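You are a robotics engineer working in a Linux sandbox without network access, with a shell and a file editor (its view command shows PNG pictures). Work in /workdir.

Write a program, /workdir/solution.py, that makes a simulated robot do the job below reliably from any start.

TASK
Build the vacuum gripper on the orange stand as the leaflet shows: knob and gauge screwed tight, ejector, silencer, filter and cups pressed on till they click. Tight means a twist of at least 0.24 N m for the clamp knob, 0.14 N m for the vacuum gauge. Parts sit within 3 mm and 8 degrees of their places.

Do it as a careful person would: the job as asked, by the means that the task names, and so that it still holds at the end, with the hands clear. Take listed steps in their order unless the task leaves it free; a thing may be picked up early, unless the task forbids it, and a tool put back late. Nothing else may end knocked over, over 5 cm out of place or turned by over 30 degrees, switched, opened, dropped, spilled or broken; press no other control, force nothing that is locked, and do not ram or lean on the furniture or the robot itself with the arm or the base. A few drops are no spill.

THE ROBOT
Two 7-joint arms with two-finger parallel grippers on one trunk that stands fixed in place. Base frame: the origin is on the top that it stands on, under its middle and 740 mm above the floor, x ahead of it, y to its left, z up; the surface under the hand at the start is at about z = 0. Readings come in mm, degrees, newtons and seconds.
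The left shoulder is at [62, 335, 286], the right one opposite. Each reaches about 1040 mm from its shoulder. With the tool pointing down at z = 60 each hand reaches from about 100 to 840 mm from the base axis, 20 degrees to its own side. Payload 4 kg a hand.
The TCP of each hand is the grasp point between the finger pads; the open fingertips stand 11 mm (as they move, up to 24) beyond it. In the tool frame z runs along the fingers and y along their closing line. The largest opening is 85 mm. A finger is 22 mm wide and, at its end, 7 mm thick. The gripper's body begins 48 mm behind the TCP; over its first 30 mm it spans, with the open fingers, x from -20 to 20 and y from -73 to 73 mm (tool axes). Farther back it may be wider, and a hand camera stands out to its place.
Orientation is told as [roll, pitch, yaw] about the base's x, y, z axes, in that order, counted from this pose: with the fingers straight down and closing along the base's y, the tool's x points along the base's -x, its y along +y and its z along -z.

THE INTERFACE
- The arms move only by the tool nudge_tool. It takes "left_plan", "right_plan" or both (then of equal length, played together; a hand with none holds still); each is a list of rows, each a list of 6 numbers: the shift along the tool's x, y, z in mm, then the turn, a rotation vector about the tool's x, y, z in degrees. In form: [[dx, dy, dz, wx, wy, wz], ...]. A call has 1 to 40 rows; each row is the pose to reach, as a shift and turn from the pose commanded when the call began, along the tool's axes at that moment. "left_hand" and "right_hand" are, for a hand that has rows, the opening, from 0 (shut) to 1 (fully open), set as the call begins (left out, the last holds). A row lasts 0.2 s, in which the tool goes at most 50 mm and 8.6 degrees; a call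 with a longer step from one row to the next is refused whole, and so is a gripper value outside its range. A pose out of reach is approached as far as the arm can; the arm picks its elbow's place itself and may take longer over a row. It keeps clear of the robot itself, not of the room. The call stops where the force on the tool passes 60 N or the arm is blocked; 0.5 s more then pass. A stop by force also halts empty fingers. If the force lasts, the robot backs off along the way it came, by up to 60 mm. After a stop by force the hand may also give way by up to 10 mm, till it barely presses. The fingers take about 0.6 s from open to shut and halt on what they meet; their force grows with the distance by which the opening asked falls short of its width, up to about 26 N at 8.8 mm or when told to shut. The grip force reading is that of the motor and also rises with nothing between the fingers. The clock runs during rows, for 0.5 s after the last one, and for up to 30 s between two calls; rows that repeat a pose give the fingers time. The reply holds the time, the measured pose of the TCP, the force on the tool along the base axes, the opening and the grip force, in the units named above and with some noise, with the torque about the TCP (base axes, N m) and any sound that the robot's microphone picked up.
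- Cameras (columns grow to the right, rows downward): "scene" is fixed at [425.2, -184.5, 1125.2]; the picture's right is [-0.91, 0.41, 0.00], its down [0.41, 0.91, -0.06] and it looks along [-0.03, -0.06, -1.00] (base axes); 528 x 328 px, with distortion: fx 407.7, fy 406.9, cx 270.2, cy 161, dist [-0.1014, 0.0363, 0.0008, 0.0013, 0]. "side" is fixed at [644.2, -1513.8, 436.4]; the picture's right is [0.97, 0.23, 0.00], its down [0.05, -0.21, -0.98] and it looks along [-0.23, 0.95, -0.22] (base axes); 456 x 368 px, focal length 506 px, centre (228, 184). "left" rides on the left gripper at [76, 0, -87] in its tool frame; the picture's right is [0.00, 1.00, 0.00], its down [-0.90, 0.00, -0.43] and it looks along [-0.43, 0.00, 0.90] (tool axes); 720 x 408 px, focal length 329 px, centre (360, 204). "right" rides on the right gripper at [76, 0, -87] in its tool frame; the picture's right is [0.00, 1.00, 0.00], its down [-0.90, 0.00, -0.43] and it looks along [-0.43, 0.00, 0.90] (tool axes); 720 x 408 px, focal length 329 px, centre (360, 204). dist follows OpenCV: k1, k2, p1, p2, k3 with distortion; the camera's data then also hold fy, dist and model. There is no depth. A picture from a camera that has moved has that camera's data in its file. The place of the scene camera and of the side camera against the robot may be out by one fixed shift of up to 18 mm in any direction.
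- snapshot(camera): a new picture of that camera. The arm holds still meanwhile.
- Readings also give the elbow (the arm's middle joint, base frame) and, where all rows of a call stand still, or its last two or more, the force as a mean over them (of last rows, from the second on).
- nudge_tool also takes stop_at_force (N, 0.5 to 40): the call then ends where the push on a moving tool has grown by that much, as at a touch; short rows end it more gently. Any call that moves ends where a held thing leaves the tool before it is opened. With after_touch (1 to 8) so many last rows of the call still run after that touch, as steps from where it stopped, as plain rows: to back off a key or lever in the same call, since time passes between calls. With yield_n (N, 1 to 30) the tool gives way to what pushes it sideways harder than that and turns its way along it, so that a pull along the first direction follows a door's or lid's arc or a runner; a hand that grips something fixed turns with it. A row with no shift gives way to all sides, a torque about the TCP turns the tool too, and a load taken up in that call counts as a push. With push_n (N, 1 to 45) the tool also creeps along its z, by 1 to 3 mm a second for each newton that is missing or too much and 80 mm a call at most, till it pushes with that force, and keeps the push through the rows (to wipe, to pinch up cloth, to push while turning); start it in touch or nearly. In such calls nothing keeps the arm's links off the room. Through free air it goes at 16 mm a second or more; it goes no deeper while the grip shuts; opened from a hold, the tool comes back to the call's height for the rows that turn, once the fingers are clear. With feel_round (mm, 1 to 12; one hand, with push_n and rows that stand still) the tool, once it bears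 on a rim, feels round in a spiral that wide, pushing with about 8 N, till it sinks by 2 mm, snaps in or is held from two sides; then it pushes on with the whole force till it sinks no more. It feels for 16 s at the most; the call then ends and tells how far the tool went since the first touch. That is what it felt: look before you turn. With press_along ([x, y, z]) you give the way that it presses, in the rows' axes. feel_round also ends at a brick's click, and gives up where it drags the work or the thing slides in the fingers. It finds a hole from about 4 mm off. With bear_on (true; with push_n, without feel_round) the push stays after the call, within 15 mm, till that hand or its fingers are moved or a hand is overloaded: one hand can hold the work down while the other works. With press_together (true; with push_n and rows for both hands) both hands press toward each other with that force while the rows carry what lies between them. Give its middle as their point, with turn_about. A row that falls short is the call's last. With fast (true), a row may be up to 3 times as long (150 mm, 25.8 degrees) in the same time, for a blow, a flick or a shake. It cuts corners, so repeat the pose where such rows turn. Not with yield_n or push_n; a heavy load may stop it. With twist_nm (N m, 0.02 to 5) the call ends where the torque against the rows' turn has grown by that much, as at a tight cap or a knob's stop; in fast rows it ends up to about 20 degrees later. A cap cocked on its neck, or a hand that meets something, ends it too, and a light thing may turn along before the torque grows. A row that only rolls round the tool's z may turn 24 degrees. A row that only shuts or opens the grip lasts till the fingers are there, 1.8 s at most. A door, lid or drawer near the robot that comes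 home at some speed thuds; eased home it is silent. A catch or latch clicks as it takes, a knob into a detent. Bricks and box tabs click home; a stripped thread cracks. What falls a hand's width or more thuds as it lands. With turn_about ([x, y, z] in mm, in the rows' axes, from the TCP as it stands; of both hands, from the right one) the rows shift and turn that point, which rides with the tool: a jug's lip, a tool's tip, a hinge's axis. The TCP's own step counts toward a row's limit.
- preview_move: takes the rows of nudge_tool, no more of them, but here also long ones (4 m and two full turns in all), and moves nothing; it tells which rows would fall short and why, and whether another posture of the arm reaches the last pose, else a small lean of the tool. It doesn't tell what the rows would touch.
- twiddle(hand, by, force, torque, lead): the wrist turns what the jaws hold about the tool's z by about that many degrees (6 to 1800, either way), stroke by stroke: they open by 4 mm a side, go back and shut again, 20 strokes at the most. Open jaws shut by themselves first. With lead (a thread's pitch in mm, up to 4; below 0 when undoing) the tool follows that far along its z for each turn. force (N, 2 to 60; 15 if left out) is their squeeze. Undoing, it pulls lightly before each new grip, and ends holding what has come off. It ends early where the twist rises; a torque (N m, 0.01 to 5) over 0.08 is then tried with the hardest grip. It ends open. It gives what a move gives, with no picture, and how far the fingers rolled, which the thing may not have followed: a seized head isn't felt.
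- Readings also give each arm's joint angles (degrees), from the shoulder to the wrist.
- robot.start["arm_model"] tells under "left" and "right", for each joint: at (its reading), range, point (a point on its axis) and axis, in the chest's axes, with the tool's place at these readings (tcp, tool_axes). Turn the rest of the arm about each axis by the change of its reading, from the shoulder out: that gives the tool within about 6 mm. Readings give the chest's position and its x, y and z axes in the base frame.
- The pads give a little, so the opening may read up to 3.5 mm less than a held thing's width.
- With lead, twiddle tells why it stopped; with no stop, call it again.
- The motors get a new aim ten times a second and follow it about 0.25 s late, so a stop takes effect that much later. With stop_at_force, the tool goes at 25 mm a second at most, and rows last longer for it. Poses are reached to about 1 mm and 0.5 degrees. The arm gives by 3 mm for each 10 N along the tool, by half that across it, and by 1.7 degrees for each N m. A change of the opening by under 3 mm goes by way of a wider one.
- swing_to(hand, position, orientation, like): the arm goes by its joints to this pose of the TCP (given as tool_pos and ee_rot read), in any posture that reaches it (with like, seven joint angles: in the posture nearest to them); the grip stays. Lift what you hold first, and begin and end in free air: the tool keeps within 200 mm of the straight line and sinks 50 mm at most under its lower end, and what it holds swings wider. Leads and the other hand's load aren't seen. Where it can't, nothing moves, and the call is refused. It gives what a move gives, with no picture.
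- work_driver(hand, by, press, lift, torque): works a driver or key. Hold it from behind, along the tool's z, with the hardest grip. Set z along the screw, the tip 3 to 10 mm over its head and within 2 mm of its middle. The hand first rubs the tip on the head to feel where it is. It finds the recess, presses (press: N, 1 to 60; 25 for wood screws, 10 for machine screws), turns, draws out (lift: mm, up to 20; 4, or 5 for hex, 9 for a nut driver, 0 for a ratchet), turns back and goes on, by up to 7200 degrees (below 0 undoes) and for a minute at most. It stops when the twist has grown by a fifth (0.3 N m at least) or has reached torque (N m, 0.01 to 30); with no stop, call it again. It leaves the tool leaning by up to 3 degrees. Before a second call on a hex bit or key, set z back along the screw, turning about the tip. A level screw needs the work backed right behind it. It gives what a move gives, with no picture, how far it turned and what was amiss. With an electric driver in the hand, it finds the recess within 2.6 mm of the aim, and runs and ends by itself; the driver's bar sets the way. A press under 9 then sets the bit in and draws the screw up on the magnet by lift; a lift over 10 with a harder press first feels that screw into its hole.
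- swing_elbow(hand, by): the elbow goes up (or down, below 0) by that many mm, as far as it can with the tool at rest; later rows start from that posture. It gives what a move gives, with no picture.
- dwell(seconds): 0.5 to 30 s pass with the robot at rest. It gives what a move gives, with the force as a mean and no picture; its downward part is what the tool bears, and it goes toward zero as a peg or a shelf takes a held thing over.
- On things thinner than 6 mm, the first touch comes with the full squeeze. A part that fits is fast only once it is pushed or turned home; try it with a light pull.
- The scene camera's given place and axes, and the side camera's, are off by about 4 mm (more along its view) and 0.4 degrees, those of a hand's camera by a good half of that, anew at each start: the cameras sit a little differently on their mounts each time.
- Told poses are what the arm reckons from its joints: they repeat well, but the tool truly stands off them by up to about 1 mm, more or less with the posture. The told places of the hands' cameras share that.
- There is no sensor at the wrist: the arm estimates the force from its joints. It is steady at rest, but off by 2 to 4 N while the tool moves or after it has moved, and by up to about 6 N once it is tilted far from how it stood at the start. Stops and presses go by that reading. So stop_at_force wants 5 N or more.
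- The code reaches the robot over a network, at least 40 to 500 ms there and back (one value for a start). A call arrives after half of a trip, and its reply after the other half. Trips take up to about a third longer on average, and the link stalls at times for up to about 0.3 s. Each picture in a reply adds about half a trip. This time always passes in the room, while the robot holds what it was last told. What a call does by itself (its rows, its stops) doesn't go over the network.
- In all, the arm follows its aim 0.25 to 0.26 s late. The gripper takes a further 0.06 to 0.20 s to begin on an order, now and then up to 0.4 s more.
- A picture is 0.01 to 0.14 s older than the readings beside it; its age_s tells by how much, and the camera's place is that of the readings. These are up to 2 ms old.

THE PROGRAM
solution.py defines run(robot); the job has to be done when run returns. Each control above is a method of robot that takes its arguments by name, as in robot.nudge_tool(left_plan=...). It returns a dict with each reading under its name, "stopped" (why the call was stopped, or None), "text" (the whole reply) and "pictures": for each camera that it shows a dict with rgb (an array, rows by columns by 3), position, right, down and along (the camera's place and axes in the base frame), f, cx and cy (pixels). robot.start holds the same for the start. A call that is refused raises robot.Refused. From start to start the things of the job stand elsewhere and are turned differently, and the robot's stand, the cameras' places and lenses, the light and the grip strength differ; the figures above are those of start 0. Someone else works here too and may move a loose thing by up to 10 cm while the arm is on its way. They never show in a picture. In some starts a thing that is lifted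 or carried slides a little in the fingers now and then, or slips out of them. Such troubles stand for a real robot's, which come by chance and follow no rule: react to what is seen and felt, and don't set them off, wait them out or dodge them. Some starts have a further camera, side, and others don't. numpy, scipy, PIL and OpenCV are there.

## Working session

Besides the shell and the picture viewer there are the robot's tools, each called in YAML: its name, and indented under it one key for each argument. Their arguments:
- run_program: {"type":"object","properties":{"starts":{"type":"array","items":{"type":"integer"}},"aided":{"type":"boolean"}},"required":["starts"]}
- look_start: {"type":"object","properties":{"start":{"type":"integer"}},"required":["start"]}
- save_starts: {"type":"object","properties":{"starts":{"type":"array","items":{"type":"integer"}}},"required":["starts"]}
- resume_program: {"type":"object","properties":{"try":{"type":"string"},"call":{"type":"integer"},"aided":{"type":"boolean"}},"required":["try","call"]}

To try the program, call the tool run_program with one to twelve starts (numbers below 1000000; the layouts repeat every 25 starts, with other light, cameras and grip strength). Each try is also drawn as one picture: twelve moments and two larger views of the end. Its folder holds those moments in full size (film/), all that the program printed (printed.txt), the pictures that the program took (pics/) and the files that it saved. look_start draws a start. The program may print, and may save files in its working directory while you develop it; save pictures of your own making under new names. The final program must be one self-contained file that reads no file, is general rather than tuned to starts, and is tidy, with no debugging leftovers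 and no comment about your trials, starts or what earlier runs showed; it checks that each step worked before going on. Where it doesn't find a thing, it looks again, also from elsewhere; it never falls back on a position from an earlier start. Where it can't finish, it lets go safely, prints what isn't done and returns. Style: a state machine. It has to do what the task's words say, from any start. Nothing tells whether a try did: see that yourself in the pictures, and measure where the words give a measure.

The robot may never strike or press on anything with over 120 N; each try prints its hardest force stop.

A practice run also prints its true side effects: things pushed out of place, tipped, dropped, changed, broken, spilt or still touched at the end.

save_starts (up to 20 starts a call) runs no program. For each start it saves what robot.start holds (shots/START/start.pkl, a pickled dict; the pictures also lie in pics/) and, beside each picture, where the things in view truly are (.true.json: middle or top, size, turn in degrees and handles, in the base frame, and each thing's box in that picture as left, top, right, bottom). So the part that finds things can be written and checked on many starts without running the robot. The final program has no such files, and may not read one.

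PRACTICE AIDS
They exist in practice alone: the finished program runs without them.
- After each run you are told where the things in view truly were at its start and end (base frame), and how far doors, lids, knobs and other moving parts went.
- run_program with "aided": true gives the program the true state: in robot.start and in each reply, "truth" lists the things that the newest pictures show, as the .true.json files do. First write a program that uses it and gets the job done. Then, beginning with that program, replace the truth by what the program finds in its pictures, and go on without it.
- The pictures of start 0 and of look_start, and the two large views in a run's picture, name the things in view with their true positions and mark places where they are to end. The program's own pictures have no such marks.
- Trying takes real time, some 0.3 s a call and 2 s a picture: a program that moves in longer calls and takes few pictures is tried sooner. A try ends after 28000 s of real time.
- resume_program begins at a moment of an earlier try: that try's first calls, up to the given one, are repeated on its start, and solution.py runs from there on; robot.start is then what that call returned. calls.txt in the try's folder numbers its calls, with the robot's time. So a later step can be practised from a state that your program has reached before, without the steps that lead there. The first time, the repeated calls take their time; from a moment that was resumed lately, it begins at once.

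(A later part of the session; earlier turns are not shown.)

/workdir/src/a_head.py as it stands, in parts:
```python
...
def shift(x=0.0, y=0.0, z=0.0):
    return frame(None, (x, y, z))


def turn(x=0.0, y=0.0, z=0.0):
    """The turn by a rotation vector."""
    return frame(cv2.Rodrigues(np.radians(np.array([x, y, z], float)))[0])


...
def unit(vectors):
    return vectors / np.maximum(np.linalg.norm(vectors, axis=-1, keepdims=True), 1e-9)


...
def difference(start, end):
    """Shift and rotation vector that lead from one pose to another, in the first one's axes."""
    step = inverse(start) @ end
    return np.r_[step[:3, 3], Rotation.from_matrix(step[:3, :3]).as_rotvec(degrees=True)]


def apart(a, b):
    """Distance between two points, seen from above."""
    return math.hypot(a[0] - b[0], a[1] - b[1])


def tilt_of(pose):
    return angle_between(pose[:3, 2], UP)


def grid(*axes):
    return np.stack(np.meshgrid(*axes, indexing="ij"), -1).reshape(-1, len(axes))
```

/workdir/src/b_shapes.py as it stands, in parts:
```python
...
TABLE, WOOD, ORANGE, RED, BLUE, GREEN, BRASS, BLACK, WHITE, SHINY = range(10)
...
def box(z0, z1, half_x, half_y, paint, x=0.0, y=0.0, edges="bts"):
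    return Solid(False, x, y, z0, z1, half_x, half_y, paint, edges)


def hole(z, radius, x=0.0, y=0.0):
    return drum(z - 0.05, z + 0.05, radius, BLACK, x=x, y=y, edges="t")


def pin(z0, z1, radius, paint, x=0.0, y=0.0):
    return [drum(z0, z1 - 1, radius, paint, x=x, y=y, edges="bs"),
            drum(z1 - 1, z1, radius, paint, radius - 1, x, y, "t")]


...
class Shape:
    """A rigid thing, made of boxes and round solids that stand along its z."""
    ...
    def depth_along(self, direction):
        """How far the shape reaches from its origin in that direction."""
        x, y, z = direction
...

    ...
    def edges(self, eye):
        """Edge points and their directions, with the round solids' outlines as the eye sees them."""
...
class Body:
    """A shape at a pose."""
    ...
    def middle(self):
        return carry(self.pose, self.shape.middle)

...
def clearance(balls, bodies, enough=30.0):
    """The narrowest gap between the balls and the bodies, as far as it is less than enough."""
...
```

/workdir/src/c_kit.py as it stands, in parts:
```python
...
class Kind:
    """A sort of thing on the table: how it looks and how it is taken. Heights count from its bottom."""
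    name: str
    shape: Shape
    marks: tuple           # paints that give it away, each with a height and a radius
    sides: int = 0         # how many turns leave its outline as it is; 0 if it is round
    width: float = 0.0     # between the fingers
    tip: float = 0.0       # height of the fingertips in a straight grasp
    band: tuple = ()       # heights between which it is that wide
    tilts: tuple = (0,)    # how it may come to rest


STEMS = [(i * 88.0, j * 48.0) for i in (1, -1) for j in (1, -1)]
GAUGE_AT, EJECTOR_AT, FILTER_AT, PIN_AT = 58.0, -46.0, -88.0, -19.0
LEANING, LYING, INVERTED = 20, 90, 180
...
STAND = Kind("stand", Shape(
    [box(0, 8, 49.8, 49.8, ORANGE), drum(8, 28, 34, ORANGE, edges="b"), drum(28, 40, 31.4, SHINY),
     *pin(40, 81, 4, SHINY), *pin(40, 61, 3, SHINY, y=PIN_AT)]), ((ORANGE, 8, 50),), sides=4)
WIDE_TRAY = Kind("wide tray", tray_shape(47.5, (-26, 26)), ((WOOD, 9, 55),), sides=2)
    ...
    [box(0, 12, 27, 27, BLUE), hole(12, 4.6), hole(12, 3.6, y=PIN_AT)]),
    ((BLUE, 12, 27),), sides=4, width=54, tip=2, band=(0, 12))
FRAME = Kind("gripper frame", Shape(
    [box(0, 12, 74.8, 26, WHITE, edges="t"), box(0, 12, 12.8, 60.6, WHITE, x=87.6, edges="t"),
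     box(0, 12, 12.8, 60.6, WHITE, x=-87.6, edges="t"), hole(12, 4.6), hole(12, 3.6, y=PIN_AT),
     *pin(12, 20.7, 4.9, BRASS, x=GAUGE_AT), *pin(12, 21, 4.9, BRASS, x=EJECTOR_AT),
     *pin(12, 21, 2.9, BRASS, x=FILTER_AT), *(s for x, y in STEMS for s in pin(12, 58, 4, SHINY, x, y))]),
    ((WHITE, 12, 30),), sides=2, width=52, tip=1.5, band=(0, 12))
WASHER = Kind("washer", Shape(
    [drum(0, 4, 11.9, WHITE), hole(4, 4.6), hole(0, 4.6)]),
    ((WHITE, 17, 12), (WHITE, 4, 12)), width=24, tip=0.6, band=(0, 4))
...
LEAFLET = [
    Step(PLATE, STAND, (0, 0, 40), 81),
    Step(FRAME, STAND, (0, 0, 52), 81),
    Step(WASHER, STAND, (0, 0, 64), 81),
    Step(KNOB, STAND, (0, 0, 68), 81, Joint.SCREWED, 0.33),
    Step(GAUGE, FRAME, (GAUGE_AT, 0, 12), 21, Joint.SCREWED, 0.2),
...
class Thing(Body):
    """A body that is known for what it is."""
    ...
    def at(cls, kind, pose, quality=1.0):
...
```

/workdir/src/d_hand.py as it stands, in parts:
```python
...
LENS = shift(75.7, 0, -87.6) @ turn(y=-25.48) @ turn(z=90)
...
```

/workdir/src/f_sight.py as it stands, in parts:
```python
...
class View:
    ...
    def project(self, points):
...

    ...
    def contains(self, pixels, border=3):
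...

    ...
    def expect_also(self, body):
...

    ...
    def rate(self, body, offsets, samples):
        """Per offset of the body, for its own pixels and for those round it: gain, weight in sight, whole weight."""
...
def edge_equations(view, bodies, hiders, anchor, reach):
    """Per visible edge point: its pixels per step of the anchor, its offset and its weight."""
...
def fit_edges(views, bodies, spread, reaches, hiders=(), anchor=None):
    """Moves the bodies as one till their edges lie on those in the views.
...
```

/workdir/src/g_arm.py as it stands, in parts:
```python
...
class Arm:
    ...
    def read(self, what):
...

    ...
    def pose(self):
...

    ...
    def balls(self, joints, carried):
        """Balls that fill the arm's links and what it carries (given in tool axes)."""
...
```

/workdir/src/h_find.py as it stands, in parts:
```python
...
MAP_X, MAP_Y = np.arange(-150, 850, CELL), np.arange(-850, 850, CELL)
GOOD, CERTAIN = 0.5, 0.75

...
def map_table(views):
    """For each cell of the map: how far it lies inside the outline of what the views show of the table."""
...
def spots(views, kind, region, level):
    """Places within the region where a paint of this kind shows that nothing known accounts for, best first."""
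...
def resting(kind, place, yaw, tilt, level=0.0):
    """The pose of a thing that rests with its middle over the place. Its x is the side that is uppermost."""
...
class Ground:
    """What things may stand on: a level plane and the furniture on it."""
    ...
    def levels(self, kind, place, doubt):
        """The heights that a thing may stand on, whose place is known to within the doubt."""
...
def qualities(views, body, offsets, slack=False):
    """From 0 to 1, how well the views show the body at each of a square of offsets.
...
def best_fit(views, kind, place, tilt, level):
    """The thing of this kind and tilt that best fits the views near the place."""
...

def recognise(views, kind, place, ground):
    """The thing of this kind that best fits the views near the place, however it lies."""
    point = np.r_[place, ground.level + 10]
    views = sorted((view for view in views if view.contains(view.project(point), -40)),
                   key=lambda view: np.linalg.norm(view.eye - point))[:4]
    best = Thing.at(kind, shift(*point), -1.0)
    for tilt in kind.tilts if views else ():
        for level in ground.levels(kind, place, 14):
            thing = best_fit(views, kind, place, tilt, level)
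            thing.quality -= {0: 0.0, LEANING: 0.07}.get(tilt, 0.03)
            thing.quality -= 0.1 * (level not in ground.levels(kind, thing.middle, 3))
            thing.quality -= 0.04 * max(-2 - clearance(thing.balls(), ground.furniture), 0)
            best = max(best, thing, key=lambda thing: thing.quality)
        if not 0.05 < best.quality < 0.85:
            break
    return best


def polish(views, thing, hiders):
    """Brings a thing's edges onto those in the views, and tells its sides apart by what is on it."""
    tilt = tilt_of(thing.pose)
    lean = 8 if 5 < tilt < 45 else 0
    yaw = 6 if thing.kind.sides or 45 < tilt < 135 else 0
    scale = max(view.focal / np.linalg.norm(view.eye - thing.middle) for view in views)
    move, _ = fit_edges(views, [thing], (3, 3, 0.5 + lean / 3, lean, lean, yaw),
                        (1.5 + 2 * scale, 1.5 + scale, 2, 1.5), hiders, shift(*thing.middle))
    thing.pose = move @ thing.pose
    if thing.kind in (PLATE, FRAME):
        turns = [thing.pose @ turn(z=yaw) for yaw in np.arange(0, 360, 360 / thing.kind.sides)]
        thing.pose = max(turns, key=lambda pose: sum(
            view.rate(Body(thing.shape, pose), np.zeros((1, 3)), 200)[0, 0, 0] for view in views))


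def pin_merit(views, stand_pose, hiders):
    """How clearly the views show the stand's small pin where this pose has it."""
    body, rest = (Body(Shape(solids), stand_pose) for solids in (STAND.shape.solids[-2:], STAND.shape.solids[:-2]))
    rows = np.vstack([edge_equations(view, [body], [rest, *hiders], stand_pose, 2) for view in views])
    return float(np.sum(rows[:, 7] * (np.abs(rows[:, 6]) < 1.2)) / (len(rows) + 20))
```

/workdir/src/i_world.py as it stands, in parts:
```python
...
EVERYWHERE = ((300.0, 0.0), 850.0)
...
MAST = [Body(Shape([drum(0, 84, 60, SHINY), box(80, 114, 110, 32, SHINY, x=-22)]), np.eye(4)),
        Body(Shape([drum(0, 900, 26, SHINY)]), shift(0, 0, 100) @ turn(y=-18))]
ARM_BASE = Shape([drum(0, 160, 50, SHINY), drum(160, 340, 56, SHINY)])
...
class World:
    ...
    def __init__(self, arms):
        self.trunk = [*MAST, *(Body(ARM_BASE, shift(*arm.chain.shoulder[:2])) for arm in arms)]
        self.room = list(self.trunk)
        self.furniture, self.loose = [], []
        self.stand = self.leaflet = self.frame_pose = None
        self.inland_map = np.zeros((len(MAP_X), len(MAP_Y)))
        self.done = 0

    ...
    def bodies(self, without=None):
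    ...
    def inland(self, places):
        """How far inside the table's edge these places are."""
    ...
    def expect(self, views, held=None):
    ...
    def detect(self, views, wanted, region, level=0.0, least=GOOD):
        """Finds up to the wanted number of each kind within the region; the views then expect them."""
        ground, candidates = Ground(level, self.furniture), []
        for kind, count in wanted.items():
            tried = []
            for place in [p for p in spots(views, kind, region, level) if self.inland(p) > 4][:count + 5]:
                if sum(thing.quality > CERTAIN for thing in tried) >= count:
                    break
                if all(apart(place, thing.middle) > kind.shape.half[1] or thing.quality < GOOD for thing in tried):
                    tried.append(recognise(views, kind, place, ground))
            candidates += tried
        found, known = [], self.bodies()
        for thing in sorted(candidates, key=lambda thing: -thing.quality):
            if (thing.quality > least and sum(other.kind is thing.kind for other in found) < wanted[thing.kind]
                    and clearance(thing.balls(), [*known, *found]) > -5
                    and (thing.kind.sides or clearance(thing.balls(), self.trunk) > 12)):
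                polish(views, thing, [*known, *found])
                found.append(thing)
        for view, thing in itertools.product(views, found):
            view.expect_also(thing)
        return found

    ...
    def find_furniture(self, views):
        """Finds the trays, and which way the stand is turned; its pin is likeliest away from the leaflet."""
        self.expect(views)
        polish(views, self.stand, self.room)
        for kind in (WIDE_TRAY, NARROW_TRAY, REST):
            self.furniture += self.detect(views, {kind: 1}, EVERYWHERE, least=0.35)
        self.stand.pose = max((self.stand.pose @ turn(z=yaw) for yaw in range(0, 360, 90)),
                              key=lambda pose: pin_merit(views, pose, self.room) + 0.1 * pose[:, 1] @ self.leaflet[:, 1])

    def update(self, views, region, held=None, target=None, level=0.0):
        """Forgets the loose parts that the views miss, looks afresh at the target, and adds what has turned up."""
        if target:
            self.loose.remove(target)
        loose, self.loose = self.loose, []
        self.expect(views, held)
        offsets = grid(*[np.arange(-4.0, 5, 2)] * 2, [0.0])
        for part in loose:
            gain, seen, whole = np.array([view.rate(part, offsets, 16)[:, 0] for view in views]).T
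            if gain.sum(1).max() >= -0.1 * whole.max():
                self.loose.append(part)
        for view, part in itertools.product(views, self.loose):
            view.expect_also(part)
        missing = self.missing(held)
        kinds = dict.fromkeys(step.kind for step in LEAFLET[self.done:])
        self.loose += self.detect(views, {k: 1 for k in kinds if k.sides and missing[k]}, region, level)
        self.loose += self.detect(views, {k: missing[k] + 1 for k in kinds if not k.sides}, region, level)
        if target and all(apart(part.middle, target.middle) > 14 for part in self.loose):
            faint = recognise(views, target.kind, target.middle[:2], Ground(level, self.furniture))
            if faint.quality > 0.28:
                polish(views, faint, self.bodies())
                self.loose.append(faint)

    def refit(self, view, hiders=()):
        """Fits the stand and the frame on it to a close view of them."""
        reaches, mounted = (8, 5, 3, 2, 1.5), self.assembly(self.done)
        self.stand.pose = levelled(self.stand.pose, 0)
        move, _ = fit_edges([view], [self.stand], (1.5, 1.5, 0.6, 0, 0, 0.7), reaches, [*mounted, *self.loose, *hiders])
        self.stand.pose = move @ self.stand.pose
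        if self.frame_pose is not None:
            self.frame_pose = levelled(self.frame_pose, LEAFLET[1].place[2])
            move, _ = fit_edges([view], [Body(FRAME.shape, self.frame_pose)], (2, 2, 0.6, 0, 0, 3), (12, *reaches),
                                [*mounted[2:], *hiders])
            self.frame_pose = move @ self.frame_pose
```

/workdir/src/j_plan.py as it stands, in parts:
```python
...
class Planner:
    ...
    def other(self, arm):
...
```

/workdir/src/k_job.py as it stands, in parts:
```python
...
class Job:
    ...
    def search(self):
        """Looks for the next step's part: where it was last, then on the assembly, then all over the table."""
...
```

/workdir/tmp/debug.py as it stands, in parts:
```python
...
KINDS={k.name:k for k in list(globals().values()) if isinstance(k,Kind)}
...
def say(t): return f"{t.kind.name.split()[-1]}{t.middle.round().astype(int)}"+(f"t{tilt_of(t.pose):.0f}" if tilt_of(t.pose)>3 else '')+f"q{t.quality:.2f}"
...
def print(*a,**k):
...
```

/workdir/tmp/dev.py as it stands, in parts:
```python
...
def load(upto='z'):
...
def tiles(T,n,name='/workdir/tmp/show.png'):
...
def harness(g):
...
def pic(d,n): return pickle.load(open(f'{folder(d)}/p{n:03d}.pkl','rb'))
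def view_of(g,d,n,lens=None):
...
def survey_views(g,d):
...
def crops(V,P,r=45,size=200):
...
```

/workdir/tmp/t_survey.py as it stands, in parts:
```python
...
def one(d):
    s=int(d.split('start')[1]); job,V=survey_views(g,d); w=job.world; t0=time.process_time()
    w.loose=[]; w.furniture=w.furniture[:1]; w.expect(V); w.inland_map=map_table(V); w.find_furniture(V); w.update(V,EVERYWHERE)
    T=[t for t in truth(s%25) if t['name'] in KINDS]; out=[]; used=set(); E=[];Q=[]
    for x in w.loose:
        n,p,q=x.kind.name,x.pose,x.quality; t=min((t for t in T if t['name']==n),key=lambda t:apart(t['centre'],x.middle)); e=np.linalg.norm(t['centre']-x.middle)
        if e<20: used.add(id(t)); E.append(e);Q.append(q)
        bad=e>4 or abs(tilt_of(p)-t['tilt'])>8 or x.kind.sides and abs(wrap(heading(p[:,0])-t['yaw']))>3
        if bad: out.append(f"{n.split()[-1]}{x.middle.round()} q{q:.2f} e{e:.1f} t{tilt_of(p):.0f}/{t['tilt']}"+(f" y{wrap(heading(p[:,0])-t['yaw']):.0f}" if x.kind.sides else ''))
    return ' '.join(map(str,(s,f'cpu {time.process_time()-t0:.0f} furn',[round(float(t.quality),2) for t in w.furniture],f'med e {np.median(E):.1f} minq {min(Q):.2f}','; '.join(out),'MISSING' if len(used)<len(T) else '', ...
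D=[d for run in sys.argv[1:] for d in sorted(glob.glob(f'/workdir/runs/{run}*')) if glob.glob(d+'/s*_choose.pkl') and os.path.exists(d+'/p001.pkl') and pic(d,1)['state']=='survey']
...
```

View /workdir/tmp/show.png

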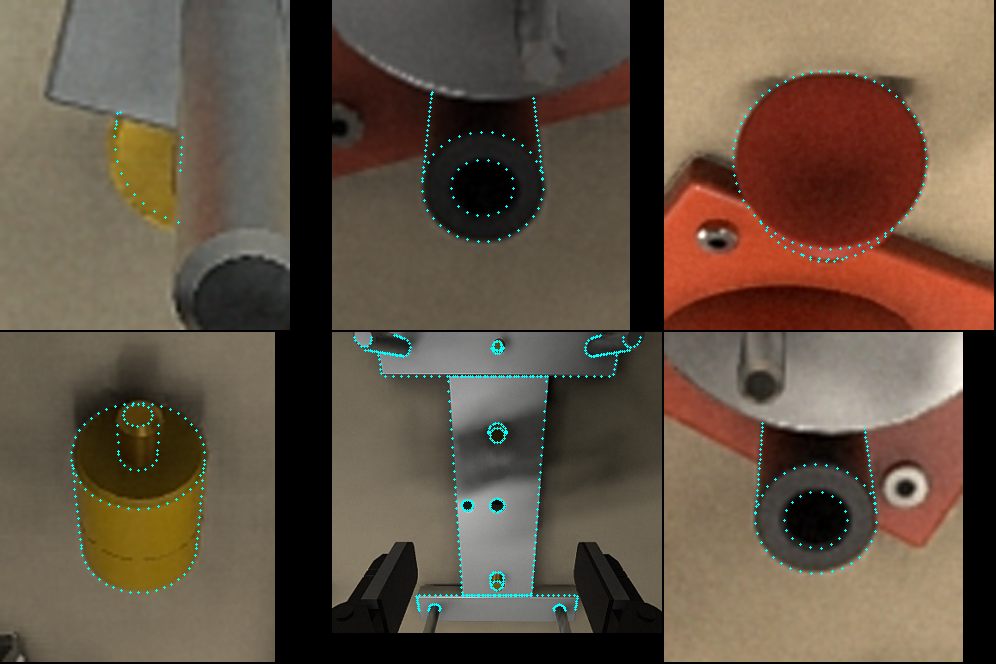

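```bash
cd /workdir && python3 - <<'E'
p='src/h_find.py'; s=open(p).read()
a=s.index("def polish"); 
s=s[:a]+'''def polish(views, thing, hiders):
    """Brings a thing's edges onto those in the views, and tells what share of them it found."""
    tilt = tilt_of(thing.pose)
    lean = 8 if 5 < tilt < 45 else 0
    yaw = 6 if thing.kind.sides or 45 < tilt < 135 else 0
    scale = max(view.focal / np.linalg.norm(view.eye - thing.middle) for view in views)
    move, share = fit_edges(views, [thing], (3, 3, 0.5 + lean / 3, lean, lean, yaw),
                            (1.5 + 2 * scale, 1.5 + scale, 2, 1.5), hiders, shift(*thing.middle))
    thing.pose = move @ thing.pose
    return share


def key_merit(views, kind, pose, hiders):
    """How clearly the views show the holes and pins that tell a thing's sides apart, where this pose has them."""
    key, rest = (Body(Shape(solids), pose) for solids in (kind.shape.solids[-kind.keys:], kind.shape.solids[:-kind.keys]))
    rows = np.vstack([edge_equations(view, [key], [rest, *hiders], pose, 2) for view in views])
    return float(np.sum(rows[:, 7] * (np.abs(rows[:, 6]) < 1.2)) / (len(rows) + 20))


def orient(views, thing, hiders):
    """Polishes a newly found thing, and turns it by its sides till its holes and pins are where the views show them."""
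    options = [replace(thing, pose=thing.pose @ turn(z=yaw) @ shift(slide))
               for yaw in np.arange(0, 360, 360 / thing.kind.sides if thing.kind.keys else 360)
               for slide in ((0, -8, 8) if thing.kind is FRAME else (0,))]
    merits = [polish(views, option, hiders) + (option.kind.keys and key_merit(views, option.kind, option.pose, hiders))
              for option in options]
    return options[np.argmax(merits)]


'''
open(p,'w').write(s)
p='src/c_kit.py'; s=open(p).read()
s=s.replace("""    width: float = 0.0     # between the fingers
""","""    keys: int = 0          # how many of its last solids tell those sides apart
    width: float = 0.0     # between the fingers
""")
s=s.replace("((ORANGE, 8, 50),), sides=4)","((ORANGE, 8, 50),), sides=4, keys=2)")
s=s.replace("((BLUE, 12, 27),), sides=4,","((BLUE, 12, 27),), sides=4, keys=1,")
s=s.replace("""     box(0, 12, 12.8, 60.6, WHITE, x=-87.6, edges="t"), hole(12, 4.6), hole(12, 3.6, y=PIN_AT),
     *pin(12, 20.7, 4.9, BRASS, x=GAUGE_AT), *pin(12, 21, 4.9, BRASS, x=EJECTOR_AT),
     *pin(12, 21, 2.9, BRASS, x=FILTER_AT), *(s for x, y in STEMS for s in pin(12, 58, 4, SHINY, x, y))]),
    ((WHITE, 12, 30),), sides=2,""","""     box(0, 12, 12.8, 60.6, WHITE, x=-87.6, edges="t"), *(s for x, y in STEMS for s in pin(12, 58, 4, SHINY, x, y)),
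     hole(12, 4.6), hole(12, 3.6, y=PIN_AT), *pin(12, 20.7, 4.9, BRASS, x=GAUGE_AT),
     *pin(12, 21, 4.9, BRASS, x=EJECTOR_AT), *pin(12, 21, 2.9, BRASS, x=FILTER_AT)]),
    ((WHITE, 12, 30),), sides=2, keys=7,""")
open(p,'w').write(s)
p='src/i_world.py'; s=open(p).read()
s=s.replace("""                polish(views, thing, [*known, *found])
                found.append(thing)
""","""                found.append(orient(views, thing, [*known, *found]))
""")
s=s.replace("""            if (thing.quality > least and sum(other.kind is thing.kind for other in found) < wanted[thing.kind]
                    and clearance(thing.balls(), [*known, *found]) > -5
                    and (thing.kind.sides or clearance(thing.balls(), self.trunk) > 12)):
""","""            count = sum(other.kind is thing.kind for other in found)
            if (thing.quality > (least if count < wanted[thing.kind] else CERTAIN) and count <= wanted[thing.kind]
                    and clearance(thing.balls(), [*known, *found]) > -5):
""")
s=s.replace("""            for place in [p for p in spots(views, kind, region, level) if self.inland(p) > 4][:count + 5]:
                if sum(thing.quality > CERTAIN for thing in tried) >= count:
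                    break
                if all(apart(place, thing.middle) > kind.shape.half[1] or thing.quality < GOOD for thing in tried):
                    tried.append(recognise(views, kind, place, ground))
""","""            for place in [p for p in spots(views, kind, region, level) if self.inland(p) > 4][:2 * count + 4]:
                if sum(thing.quality > CERTAIN for thing in tried) >= max(count, 1):
                    break
                if all(apart(place, thing.middle) > kind.shape.half[1] or thing.quality < GOOD for thing in tried):
                    tried.append(recognise(views, kind, place, ground))
                    tried[-1].quality -= 0.15 * (not kind.sides and clearance(tried[-1].balls(), self.room) < 12)
""")
s=s.replace('''"""Finds up to the wanted number of each kind within the region; the views then expect them."""''','''"""Finds the wanted number of each kind in the region, or one more if it is plain; the views then expect them."""''')
s=s.replace("""        self.trunk = [*MAST, *(Body(ARM_BASE, shift(*arm.chain.shoulder[:2])) for arm in arms)]
        self.room = list(self.trunk)
""","""        self.room = [*MAST, *(Body(ARM_BASE, shift(*arm.chain.shoulder[:2])) for arm in arms)]
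""")
s=s.replace("""        self.stand.pose = max((self.stand.pose @ turn(z=yaw) for yaw in range(0, 360, 90)),
                              key=lambda pose: pin_merit(views, pose, self.room) + 0.1 * pose[:, 1] @ self.leaflet[:, 1])
""","""        self.stand.pose = max((self.stand.pose @ turn(z=yaw) for yaw in range(0, 360, 90)), key=lambda pose: (
            key_merit(views, STAND, pose, self.room) + 0.1 * pose[:, 1] @ self.leaflet[:, 1]))
""")
a=s.index("    def update("); b=s.index("    def refit(")
s=s[:a]+'''    def confirm(self, view, part):
        """Whether a close view agrees with where the part is thought to be. If so, the part is fitted to it."""
        others = self.bodies(part)
        view.expect(others)
        gain, seen, whole = view.rate(part, np.zeros((1, 3)), 24)[0, 0]
        if seen < 0.3 * whole:
            return gain >= 0
        offsets = grid(*[np.arange(-6, 6.1, 1.5)] * 2, [0.0])
        rated = qualities([view], part, offsets) - 0.02 * np.linalg.norm(offsets, axis=1)
        fits = [replace(part, pose=shift(*offset) @ part.pose) for offset in (np.zeros(3), offsets[rated.argmax()])]
        shares = [polish([view], fit, others) for fit in fits]
        self.stats = rated.max(), max(shares), seen / whole
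        part.pose = fits[np.argmax(shares)].pose
        return True

    def update(self, views, region, held=None, level=0.0):
        """Forgets the loose parts that the views miss, and adds those that have turned up in the region."""
        loose, self.loose = self.loose, []
        self.expect(views, held)
        offsets = grid(*[np.arange(-4.0, 5, 2)] * 2, [0.0])
        for part in loose:
            gain, seen, whole = np.array([view.rate(part, offsets, 16)[:, 0] for view in views]).T
            if gain.sum(1).max() >= -0.1 * whole.max():
                self.loose.append(part)
        for view, part in itertools.product(views, self.loose):
            view.expect_also(part)
        missing = self.missing(held)
        kinds = dict.fromkeys(step.kind for step in LEAFLET[self.done:])
        self.loose += self.detect(views, {kind: 1 for kind in kinds if kind.sides and missing[kind]}, region, level)
        self.loose += self.detect(views, {kind: missing[kind] for kind in kinds if not kind.sides}, region, level)

'''+s[b:]
open(p,'w').write(s)
E
cat > tmp/t_conf.py <<'E'
from dev import *
from multiprocessing import Pool
exec(load('k')); g=globals(); harness(g); np.set_printoptions(suppress=True,precision=2); cv2.setNumThreads(1)
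def one(a):
    d,n=a; job,v,e=view_of(g,d,n); w=job.world; p=job.plan
    if not p or job.holding or not e['truth']: return []
    target=p.part if e['state']=='approach' else w.loose[-1]
    if target not in w.loose or np.linalg.norm(v.tool[:3,3]-target.middle)>130: return []
    T=[t for t in e['truth'] if t['name']==target.kind.name]
    t=min(T,key=lambda t:apart(t['centre'],target.middle),default=None)
    if t is None or np.linalg.norm(t['centre']-target.middle)>4 or abs(tilt_of(target.pose)-t['tilt'])>12: return []
    out=[]; pose=target.pose; rng=np.random.default_rng(n); k=target.kind; bottom=pose[2,3]-k.shape.depth_along(-pose[2,:3])
    tl=tilt_of(pose); others=[x for x in k.tilts if abs(x-tl)>30]
    for name,q in [('true',pose),('off3',shift(*3*unit(rng.normal(size=2)))@pose),('off18',shift(*18*unit(rng.normal(size=2)))@pose)]+[('tilt',resting(k,target.middle,rng.uniform(0,360),x,bottom)) for x in others]:
        target.pose=q; w.stats=None; ok=w.confirm(v,target)
        if w.stats: out.append((k.name,name,*w.stats,np.linalg.norm(t['centre']-target.middle),ok,f'{d[-12:]} {n}'))
    return out
A=[(d,n) for run in sys.argv[1:] for d in sorted(glob.glob(f'/workdir/runs/{run}*')) for n in [int(f[-7:-4]) for f in sorted(glob.glob(d+'/p[0-9]*.pkl'))] if pic(d,n)['state'] in('approach','set_down')]
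with Pool(2) as P: R=sum(P.map(one,A),[])
pickle.dump(R,open('/workdir/tmp/conf.pkl','wb'))
for k in KINDS:
    for name in ('true','off3','off18','tilt'):
        x=np.array([r[2:7] for r in R if r[:2]==(k,name)],float)
        if len(x): print(f"{k[-8:]:8s} {name:5s} n{len(x):2d} q",np.percentile(x[:,0],[0,50,100]),'share',np.percentile(x[:,1],[0,50,100]),'sum',np.percentile(x[:,0]+x[:,1],[0,100]),'err',np.percentile(x[:,3],[50,100]),'ok',int(x[:,4].sum()))
E
OMP_NUM_THREADS=1 python3 tmp/t_conf.py 015
```

```text
er plate true  n 4 q [0.78 0.79 0.82] share [0.97 1.   1.  ] sum [1.76 1.82] err [0.63 1.4 ] ok 4
er plate off3  n 4 q [0.74 0.76 0.81] share [0.97 1.   1.  ] sum [1.71 1.8 ] err [0.64 1.4 ] ok 4
er plate off18 n 4 q [0.17 0.28 0.36] share [0.16 0.36 0.39] sum [0.33 0.76] err [11.56 15.14] ok 4
er frame true  n 4 q [0.75 0.88 0.91] share [0.87 0.9  0.93] sum [1.66 1.82] err [1.22 1.57] ok 4
er frame off3  n 4 q [0.75 0.82 0.84] share [0.87 0.9  0.93] sum [1.67 1.74] err [1.22 1.57] ok 4
er frame off18 n 4 q [0.15 0.34 0.4 ] share [0.15 0.32 0.36] sum [0.44 0.7 ] err [16.3  17.32] ok 4
washer   true  n 4 q [0.54 0.83 0.86] share [0.73 0.81 0.87] sum [1.37 1.73] err [0.61 1.62] ok 4
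washer   off3  n 4 q [0.49 0.77 0.82] share [0.73 0.81 0.87] sum [1.32 1.69] err [0.62 1.62] ok 4
washer   off18 n 4 q [-0.22 -0.19 -0.16] share [0.16 0.23 0.29] sum [-0.03  0.11] err [14.1  18.97] ok 4
amp knob true  n 4 q [0.85 0.86 0.9 ] share [0.79 0.81 0.84] sum [1.64 1.7 ] err [0.63 0.93] ok 4
amp knob off3  n 4 q [0.8  0.82 0.85] share [0.79 0.81 0.84] sum [1.59 1.66] err [0.65 0.91] ok 4
amp knob off18 n 4 q [0.07 0.08 0.13] share [0.11 0.13 0.15] sum [0.18 0.25] err [11.51 11.85] ok 4
amp knob tilt  n 8 q [0.42 0.79 0.88] share [0.21 0.36 0.46] sum [0.63 1.34] err [4.91 9.8 ] ok 8
um gauge true  n 7 q [0.74 0.85 0.89] share [0.52 0.6  0.7 ] sum [1.35 1.49] err [0.86 1.29] ok 7
um gauge off3  n 7 q [0.68 0.78 0.88] share [0.53 0.61 0.7 ] sum [1.29 1.42] err [1.02 1.3 ] ok 7
um gauge off18 n 7 q [-0.09  0.11  0.22] share [0.16 0.19 0.36] sum [0.07 0.58] err [ 9.21 12.56] ok 7
um gauge tilt  n21 q [0.11 0.25 0.61] share [0.25 0.37 0.52] sum [0.39 0.96] err [3.2 6. ] ok 21
ejector  true  n15 q [0.8  0.86 0.94] share [0.76 0.78 0.97] sum [1.59 1.92] err [0.28 1.42] ok 15
ejector  off3  n15 q [0.74 0.8  0.85] share [0.75 0.77 0.97] sum [1.49 1.82] err [0.27 1.42] ok 15
ejector  off18 n15 q [-0.19 -0.06  0.35] share [0.11 0.18 0.42] sum [-0.02  0.77] err [10.27 21.4 ] ok 15
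ejector  tilt  n26 q [0.41 0.71 0.89] share [0.16 0.29 0.41] sum [0.6 1.2] err [6.23 9.45] ok 26
silencer true  n 8 q [0.73 0.8  0.91] share [0.47 0.74 0.83] sum [1.27 1.67] err [0.61 1.22] ok 8
silencer off3  n 8 q [0.66 0.76 0.85] share [0.47 0.74 0.83] sum [1.22 1.58] err [0.6  1.22] ok 8
silencer off18 n 8 q [-0.42 -0.3  -0.11] share [0.08 0.16 0.2 ] sum [-0.3   0.09] err [15.67 18.39] ok 8
silencer tilt  n16 q [0.29 0.52 0.75] share [0.22 0.4  0.72] sum [0.56 1.41] err [2.53 6.14] ok 16
r filter true  n33 q [0.83 0.88 0.93] share [0.63 0.66 0.89] sum [1.5  1.78] err [0.52 1.47] ok 33
r filter off3  n33 q [0.71 0.82 0.88] share [0.63 0.66 0.89] sum [1.44 1.72] err [0.52 1.37] ok 33
r filter off18 n33 q [-0.2  -0.06  0.12] share [0.07 0.12 0.22] sum [-0.1   0.32] err [12.38 21.6 ] ok 33
r filter tilt  n67 q [0.27 0.35 0.55] share [0.11 0.32 0.76] sum [0.41 1.11] err [ 5.48 12.75] ok 67
m sleeve true  n44 q [0.57 0.82 0.95] share [0.72 0.86 0.93] sum [1.4  1.83] err [1.41 1.71] ok 44
m sleeve off3  n44 q [0.52 0.75 0.85] share [0.72 0.86 0.93] sum [1.33 1.74] err [1.41 1.71] ok 44
m sleeve off18 n44 q [-0.32 -0.14  0.23] share [0.07 0.18 0.37] sum [-0.1   0.46] err [13.85 21.27] ok 44
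m sleeve tilt  n44 q [0.04 0.28 0.61] share [0.03 0.14 0.54] sum [0.12 1.07] err [ 9.4  10.34] ok 44
tion cup true  n15 q [0.73 0.84 0.93] share [0.85 0.94 1.  ] sum [1.58 1.88] err [0.88 1.46] ok 15
tion cup off3  n15 q [0.63 0.78 0.9 ] share [0.85 0.95 1.  ] sum [1.52 1.86] err [0.87 1.47] ok 15
tion cup off18 n15 q [0.01 0.09 0.23] share [0.03 0.12 0.24] sum [0.11 0.44] err [ 9.76 22.55] ok 15
tion cup tilt  n33 q [0.07 0.41 0.57] share [0.14 0.2  0.31] sum [0.25 0.8 ] err [4.05 9.76] ok 33
```

```bash
cd /workdir && python3 - <<'E'
p='src/h_find.py'; s=open(p).read()
a=s.index("def recognise"); b=s.index("def polish")
s=s[:a]+s[b:]
s=s.rstrip()+'''


def recognise(views, kind, place, ground, hiders):
    """The thing of this kind that best fits the views near the place, however it lies, by its paints and its edges."""
    point = np.r_[place, ground.level + 10]
    views = sorted((view for view in views if view.contains(view.project(point), -40)),
                   key=lambda view: np.linalg.norm(view.eye - point))[:4]
    best, promise = Thing.at(kind, shift(*point), 0.0), 0.0
    for tilt in kind.tilts if views else ():
        for level in ground.levels(kind, place, 14):
            thing = best_fit(views, kind, place, tilt, level)
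            promise = max(promise, thing.quality)
            if thing.quality > 0.3:
                thing = orient(views, thing, hiders)
                thing.quality -= {0: 0.0, LEANING: 0.07}.get(tilt, 0.02)
                thing.quality -= 0.08 * (level not in ground.levels(kind, thing.middle, 3))
                thing.quality -= 0.03 * max(-2 - clearance(thing.balls(), ground.furniture), 0)
                best = max(best, thing, key=lambda thing: thing.quality)
        if promise < 0.05 or best.quality > 0.78:
            break
    return best


'''
a=s.index("def orient"); b=s.index("def recognise")
s=s[:a]+'''def orient(views, thing, hiders):
    """The thing with its edges fitted, and turned by its sides till its holes and pins are where the views show them."""
    kind, options = thing.kind, []
    for yaw in range(0, 360, 360 // kind.sides if kind.keys else 360):
        for slide in (0, -8, 8) if kind is FRAME else (0,):
            option = Thing.at(kind, thing.pose @ turn(z=yaw) @ shift(slide))
            option.quality = (thing.quality + polish(views, option, hiders)) / 2
            options.append(option)
    return max(options, key=lambda option: option.quality + (kind.keys and key_merit(views, kind, option.pose, hiders)))


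'''+s[b:]
s=s.replace("GOOD, CERTAIN = 0.5, 0.75","GOOD, CERTAIN = 0.5, 0.68")
open(p,'w').write(s)
p='src/i_world.py'; s=open(p).read()
s=s.replace("ground, candidates = Ground(level, self.furniture), []","ground, known, candidates, found = Ground(level, self.furniture), self.bodies(), [], []")
s=s.replace("tried.append(recognise(views, kind, place, ground))","tried.append(recognise(views, kind, place, ground, known))")
s=s.replace("        found, known = [], self.bodies()\n","")
s=s.replace("found.append(orient(views, thing, [*known, *found]))","found.append(thing)")
s=s.replace("quality -= 0.15 * (not","quality -= 0.1 * (not")
s=s.replace("""        self.stats = rated.max(), max(shares), seen / whole
        part.pose = fits[np.argmax(shares)].pose
        return True
""","""        quality = (rated.max() + max(shares)) / 2
        if quality < 0.45 + 0.1 * seen / whole or quality < 0.75 and quality + 0.06 < recognise(
                [view], part.kind, part.middle[:2], Ground(0.0, self.furniture), others).quality:
            return False
        part.pose, part.quality = fits[np.argmax(shares)].pose, quality
        return True
""")
open(p,'w').write(s)
s=open('tmp/t_survey.py').read()
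s=s.replace("minq {min(Q):.2f}","q {min(Q):.2f}/{np.median(Q):.2f}")
open('tmp/t_survey.py','w').write(s)
E
OMP_NUM_THREADS=1 python3 tmp/t_survey.py 014 015_start200 015_start207
```

```text
201 cpu 13 furn [0.78, 0.88, 0.66, 0.74] med e 2.0 q 0.70/0.80  MISSING [('washer', [158.0, -302.0, 15.0])]
202 cpu 13 furn [0.86, 0.86, 0.74, 0.73] med e 0.7 q 0.74/0.86   
205 cpu 16 furn [0.84, 0.9, 0.71, 0.73] med e 1.0 q 0.73/0.80   
209 cpu 15 furn [0.91, 0.88, 0.74, 0.76] med e 1.1 q 0.58/0.78   
200 cpu 17 furn [0.78, 0.82, 0.87, 0.75] med e 1.1 q 0.66/0.79   
207 cpu 13 furn [0.91, 0.78, 0.71, 0.75] med e 1.0 q 0.74/0.83   
```

```bash
cd /workdir && cat > tmp/t_dbg.py <<'E'
from dev import *
exec(load('k')); g=globals(); harness(g); np.set_printoptions(suppress=True,precision=2,linewidth=200)
job,V=survey_views(g,'014_start201'); w=job.world; w.loose=[]; w.expect(V); w.inland_map=map_table(V)
print([s.round().tolist() for s in spots(V,WASHER,EVERYWHERE,0) if w.inland(s)>4][:10])
P=np.array([158,-302,15.]); t=recognise(V,WASHER,P[:2],Ground(0,w.furniture),w.bodies()); print(say(t),[difference(LENS,a.lens) for a in job.arms])
tiles(crops(V,P),8)
E
python3 tmp/t_dbg.py
```

```text
[[285.0, -517.0], [420.0, -526.0], [159.0, -301.0], [306.0, -40.0], [303.0, 131.0], [306.0, 137.0], [201.0, 134.0], [201.0, -43.0], [306.0, -49.0], [-3.0, 335.0]]
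washer[ 156 -303   15]q0.64 [array([-0.78, -2.81,  2.49,  0.08,  0.06,  0.02]), array([ 1.57, -1.56,  8.03,  0.07,  0.13,  0.08])]
```

View /workdir/tmp/show.png

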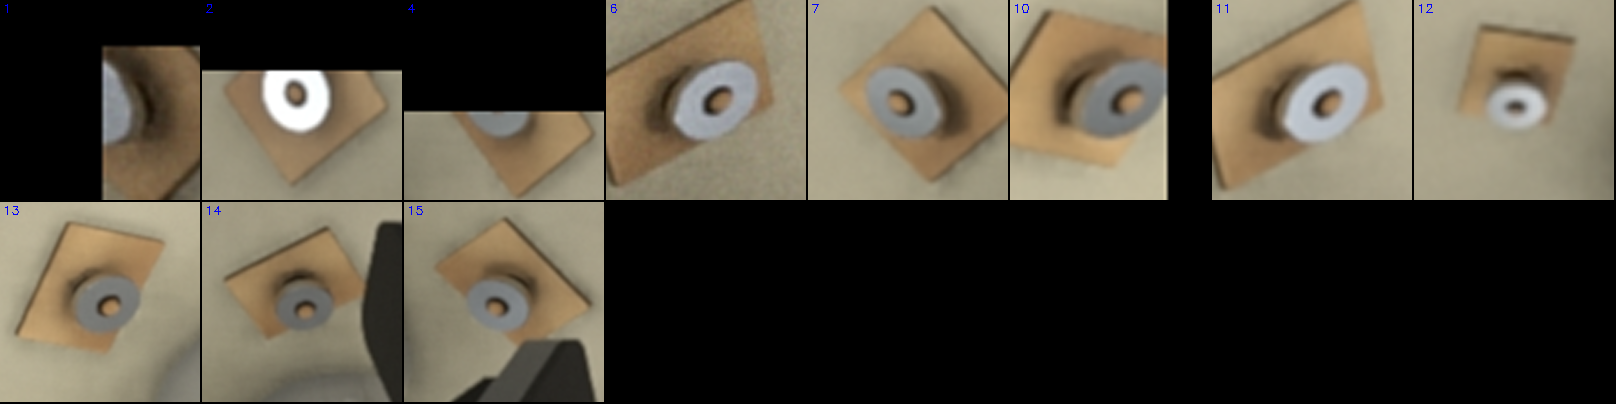

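```bash
cd /workdir && grep -h "hold \[" runs/015*/log.txt | python3 -c "
import sys,re,numpy as np
H=np.array([[float(x) for x in re.search(r'\[(.*?)\]',l).group(1).split()] for l in sys.stdin]); print(len(H),H.mean(0).round(2),H.std(0).round(2),np.abs(H).max(0))"; python3 - <<'E'
import pickle
s=pickle.load(open('/workdir/runs/015_start209/first.pkl','rb')); print([k for k in s])
E
grep -n "snapshot" runs/015_start209/calls.txt | head -3; grep -h "set_down" -A7 runs/015_start205/log.txt | grep "nudge" | head -14 | cut -c1-230 | sed 's/  */ /g'
```

```text
38 [ 0.21  0.01  0.02  0.   -0.1   0.  ] [0.74 0.04 0.4  0.   0.8  0.  ] [3.3 0.1 1.9 0.  4.9 0. ]
['stopped', 'text', 'clock', 'left_tool_pos', 'left_ee_rot', 'left_force', 'left_wrist_torque', 'left_width', 'left_grip_force', 'left_joint angles', 'left_elbow', 'right_tool_pos', 'right_ee_rot', 'right_force', 'right_wrist_torque', 'right_width', 'right_grip_force', 'right_joint angles', 'right_elbow', 'chest position', 'chest axes', 'truth', 'pictures', 'arm_model']
7:7 22.2 s snapshot
8:8 22.4 s snapshot
11:11 34.1 s snapshot
 58 t=187/1.8 nudge r p=[454.7 -97.4 54.7] r=[ 0.2 -19.2 -149.5] F=[ 0.8 -1.3 0. ] w=16.9 
 59 t=188/2.1 nudge r {'stop_at_force': 6} p=[455.2 -96.7 49.3] r=[ 0.3 -18.6 -149.3] F=[ 0.2 -1.4 -0.2] w=16.9 stopped in row 5 (right hand): the force on the tool changed by as much as was asked; the commanded pose now lie
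 60 t=190/1.4 nudge r {'right_hand': 0.34} p=[455. -96.7 49.6] r=[ 0.3 -18.9 -149.3] F=[-0.5 -1.7 0.9] w=28.9 
 61 t=191/1.5 nudge r p=[454.5 -97. 73.9] r=[ 0.3 -19.2 -149.3] F=[ 1.3 -0.7 -0.1] w=28.9 
 62 t=193/0.8 nudge r {'right_hand': 0.66} p=[454.7 -96.9 101.4] r=[ 0.3 -19.2 -149.3] F=[ 0. -1.5 -0.3] w=55.9 
 64 t=196/2.2 nudge r p=[454.6 -97. 131.2] r=[ 0.3 -19.2 -149.3] F=[ 0.7 -1.3 -0.6] w=55.9 
 66 t=200/0.9 nudge r p=[ 371. -213.4 91.8] r=[ -0.1 0. -149.9] F=[-1.3 -0.2 1.6] w=55.9 
 76 t=215/1.9 nudge r p=[ 449.3 -139.5 43.3] r=[ 0. 0.2 -90.1] F=[-0.3 0.2 0.9] w=15.6 
 77 t=217/2.3 nudge r {'stop_at_force': 6} p=[ 449.6 -139.5 28.9] r=[ 0. 0.2 -90.1] F=[-0.1 -1.1 1.1] w=15.6 stopped in row 7 (right hand): the force on the tool changed by as much as was asked; the commanded pose now lie
 78 t=218/1.1 nudge r {'right_hand': 0.32} p=[ 449.6 -139.5 28.8] r=[ 0. 0.2 -90.1] F=[-0.2 -1. 0.7] w=26.8 
 79 t=220/0.9 nudge r p=[ 450.1 -139.6 54.2] r=[ 0. 0.2 -90.1] F=[-1.3 -0.3 -0.1] w=26.8 
 80 t=221/0.9 nudge r {'right_hand': 0.66} p=[ 449.6 -139.5 91.1] r=[ 0. 0.2 -90.2] F=[-0.5 -0.2 0.7] w=55.6 
 85 t=229/0.7 nudge r p=[312.1 -20.1 87.4] r=[ 0. -35.1 -58.1] F=[-3.3 0. -1.4] w=55.6 
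 110 t=268/1.4 nudge r p=[237.5 44.9 49.5] r=[-0.1 39.8 35.3] F=[ 1.2 -1. -1.6] w=30.7 
```

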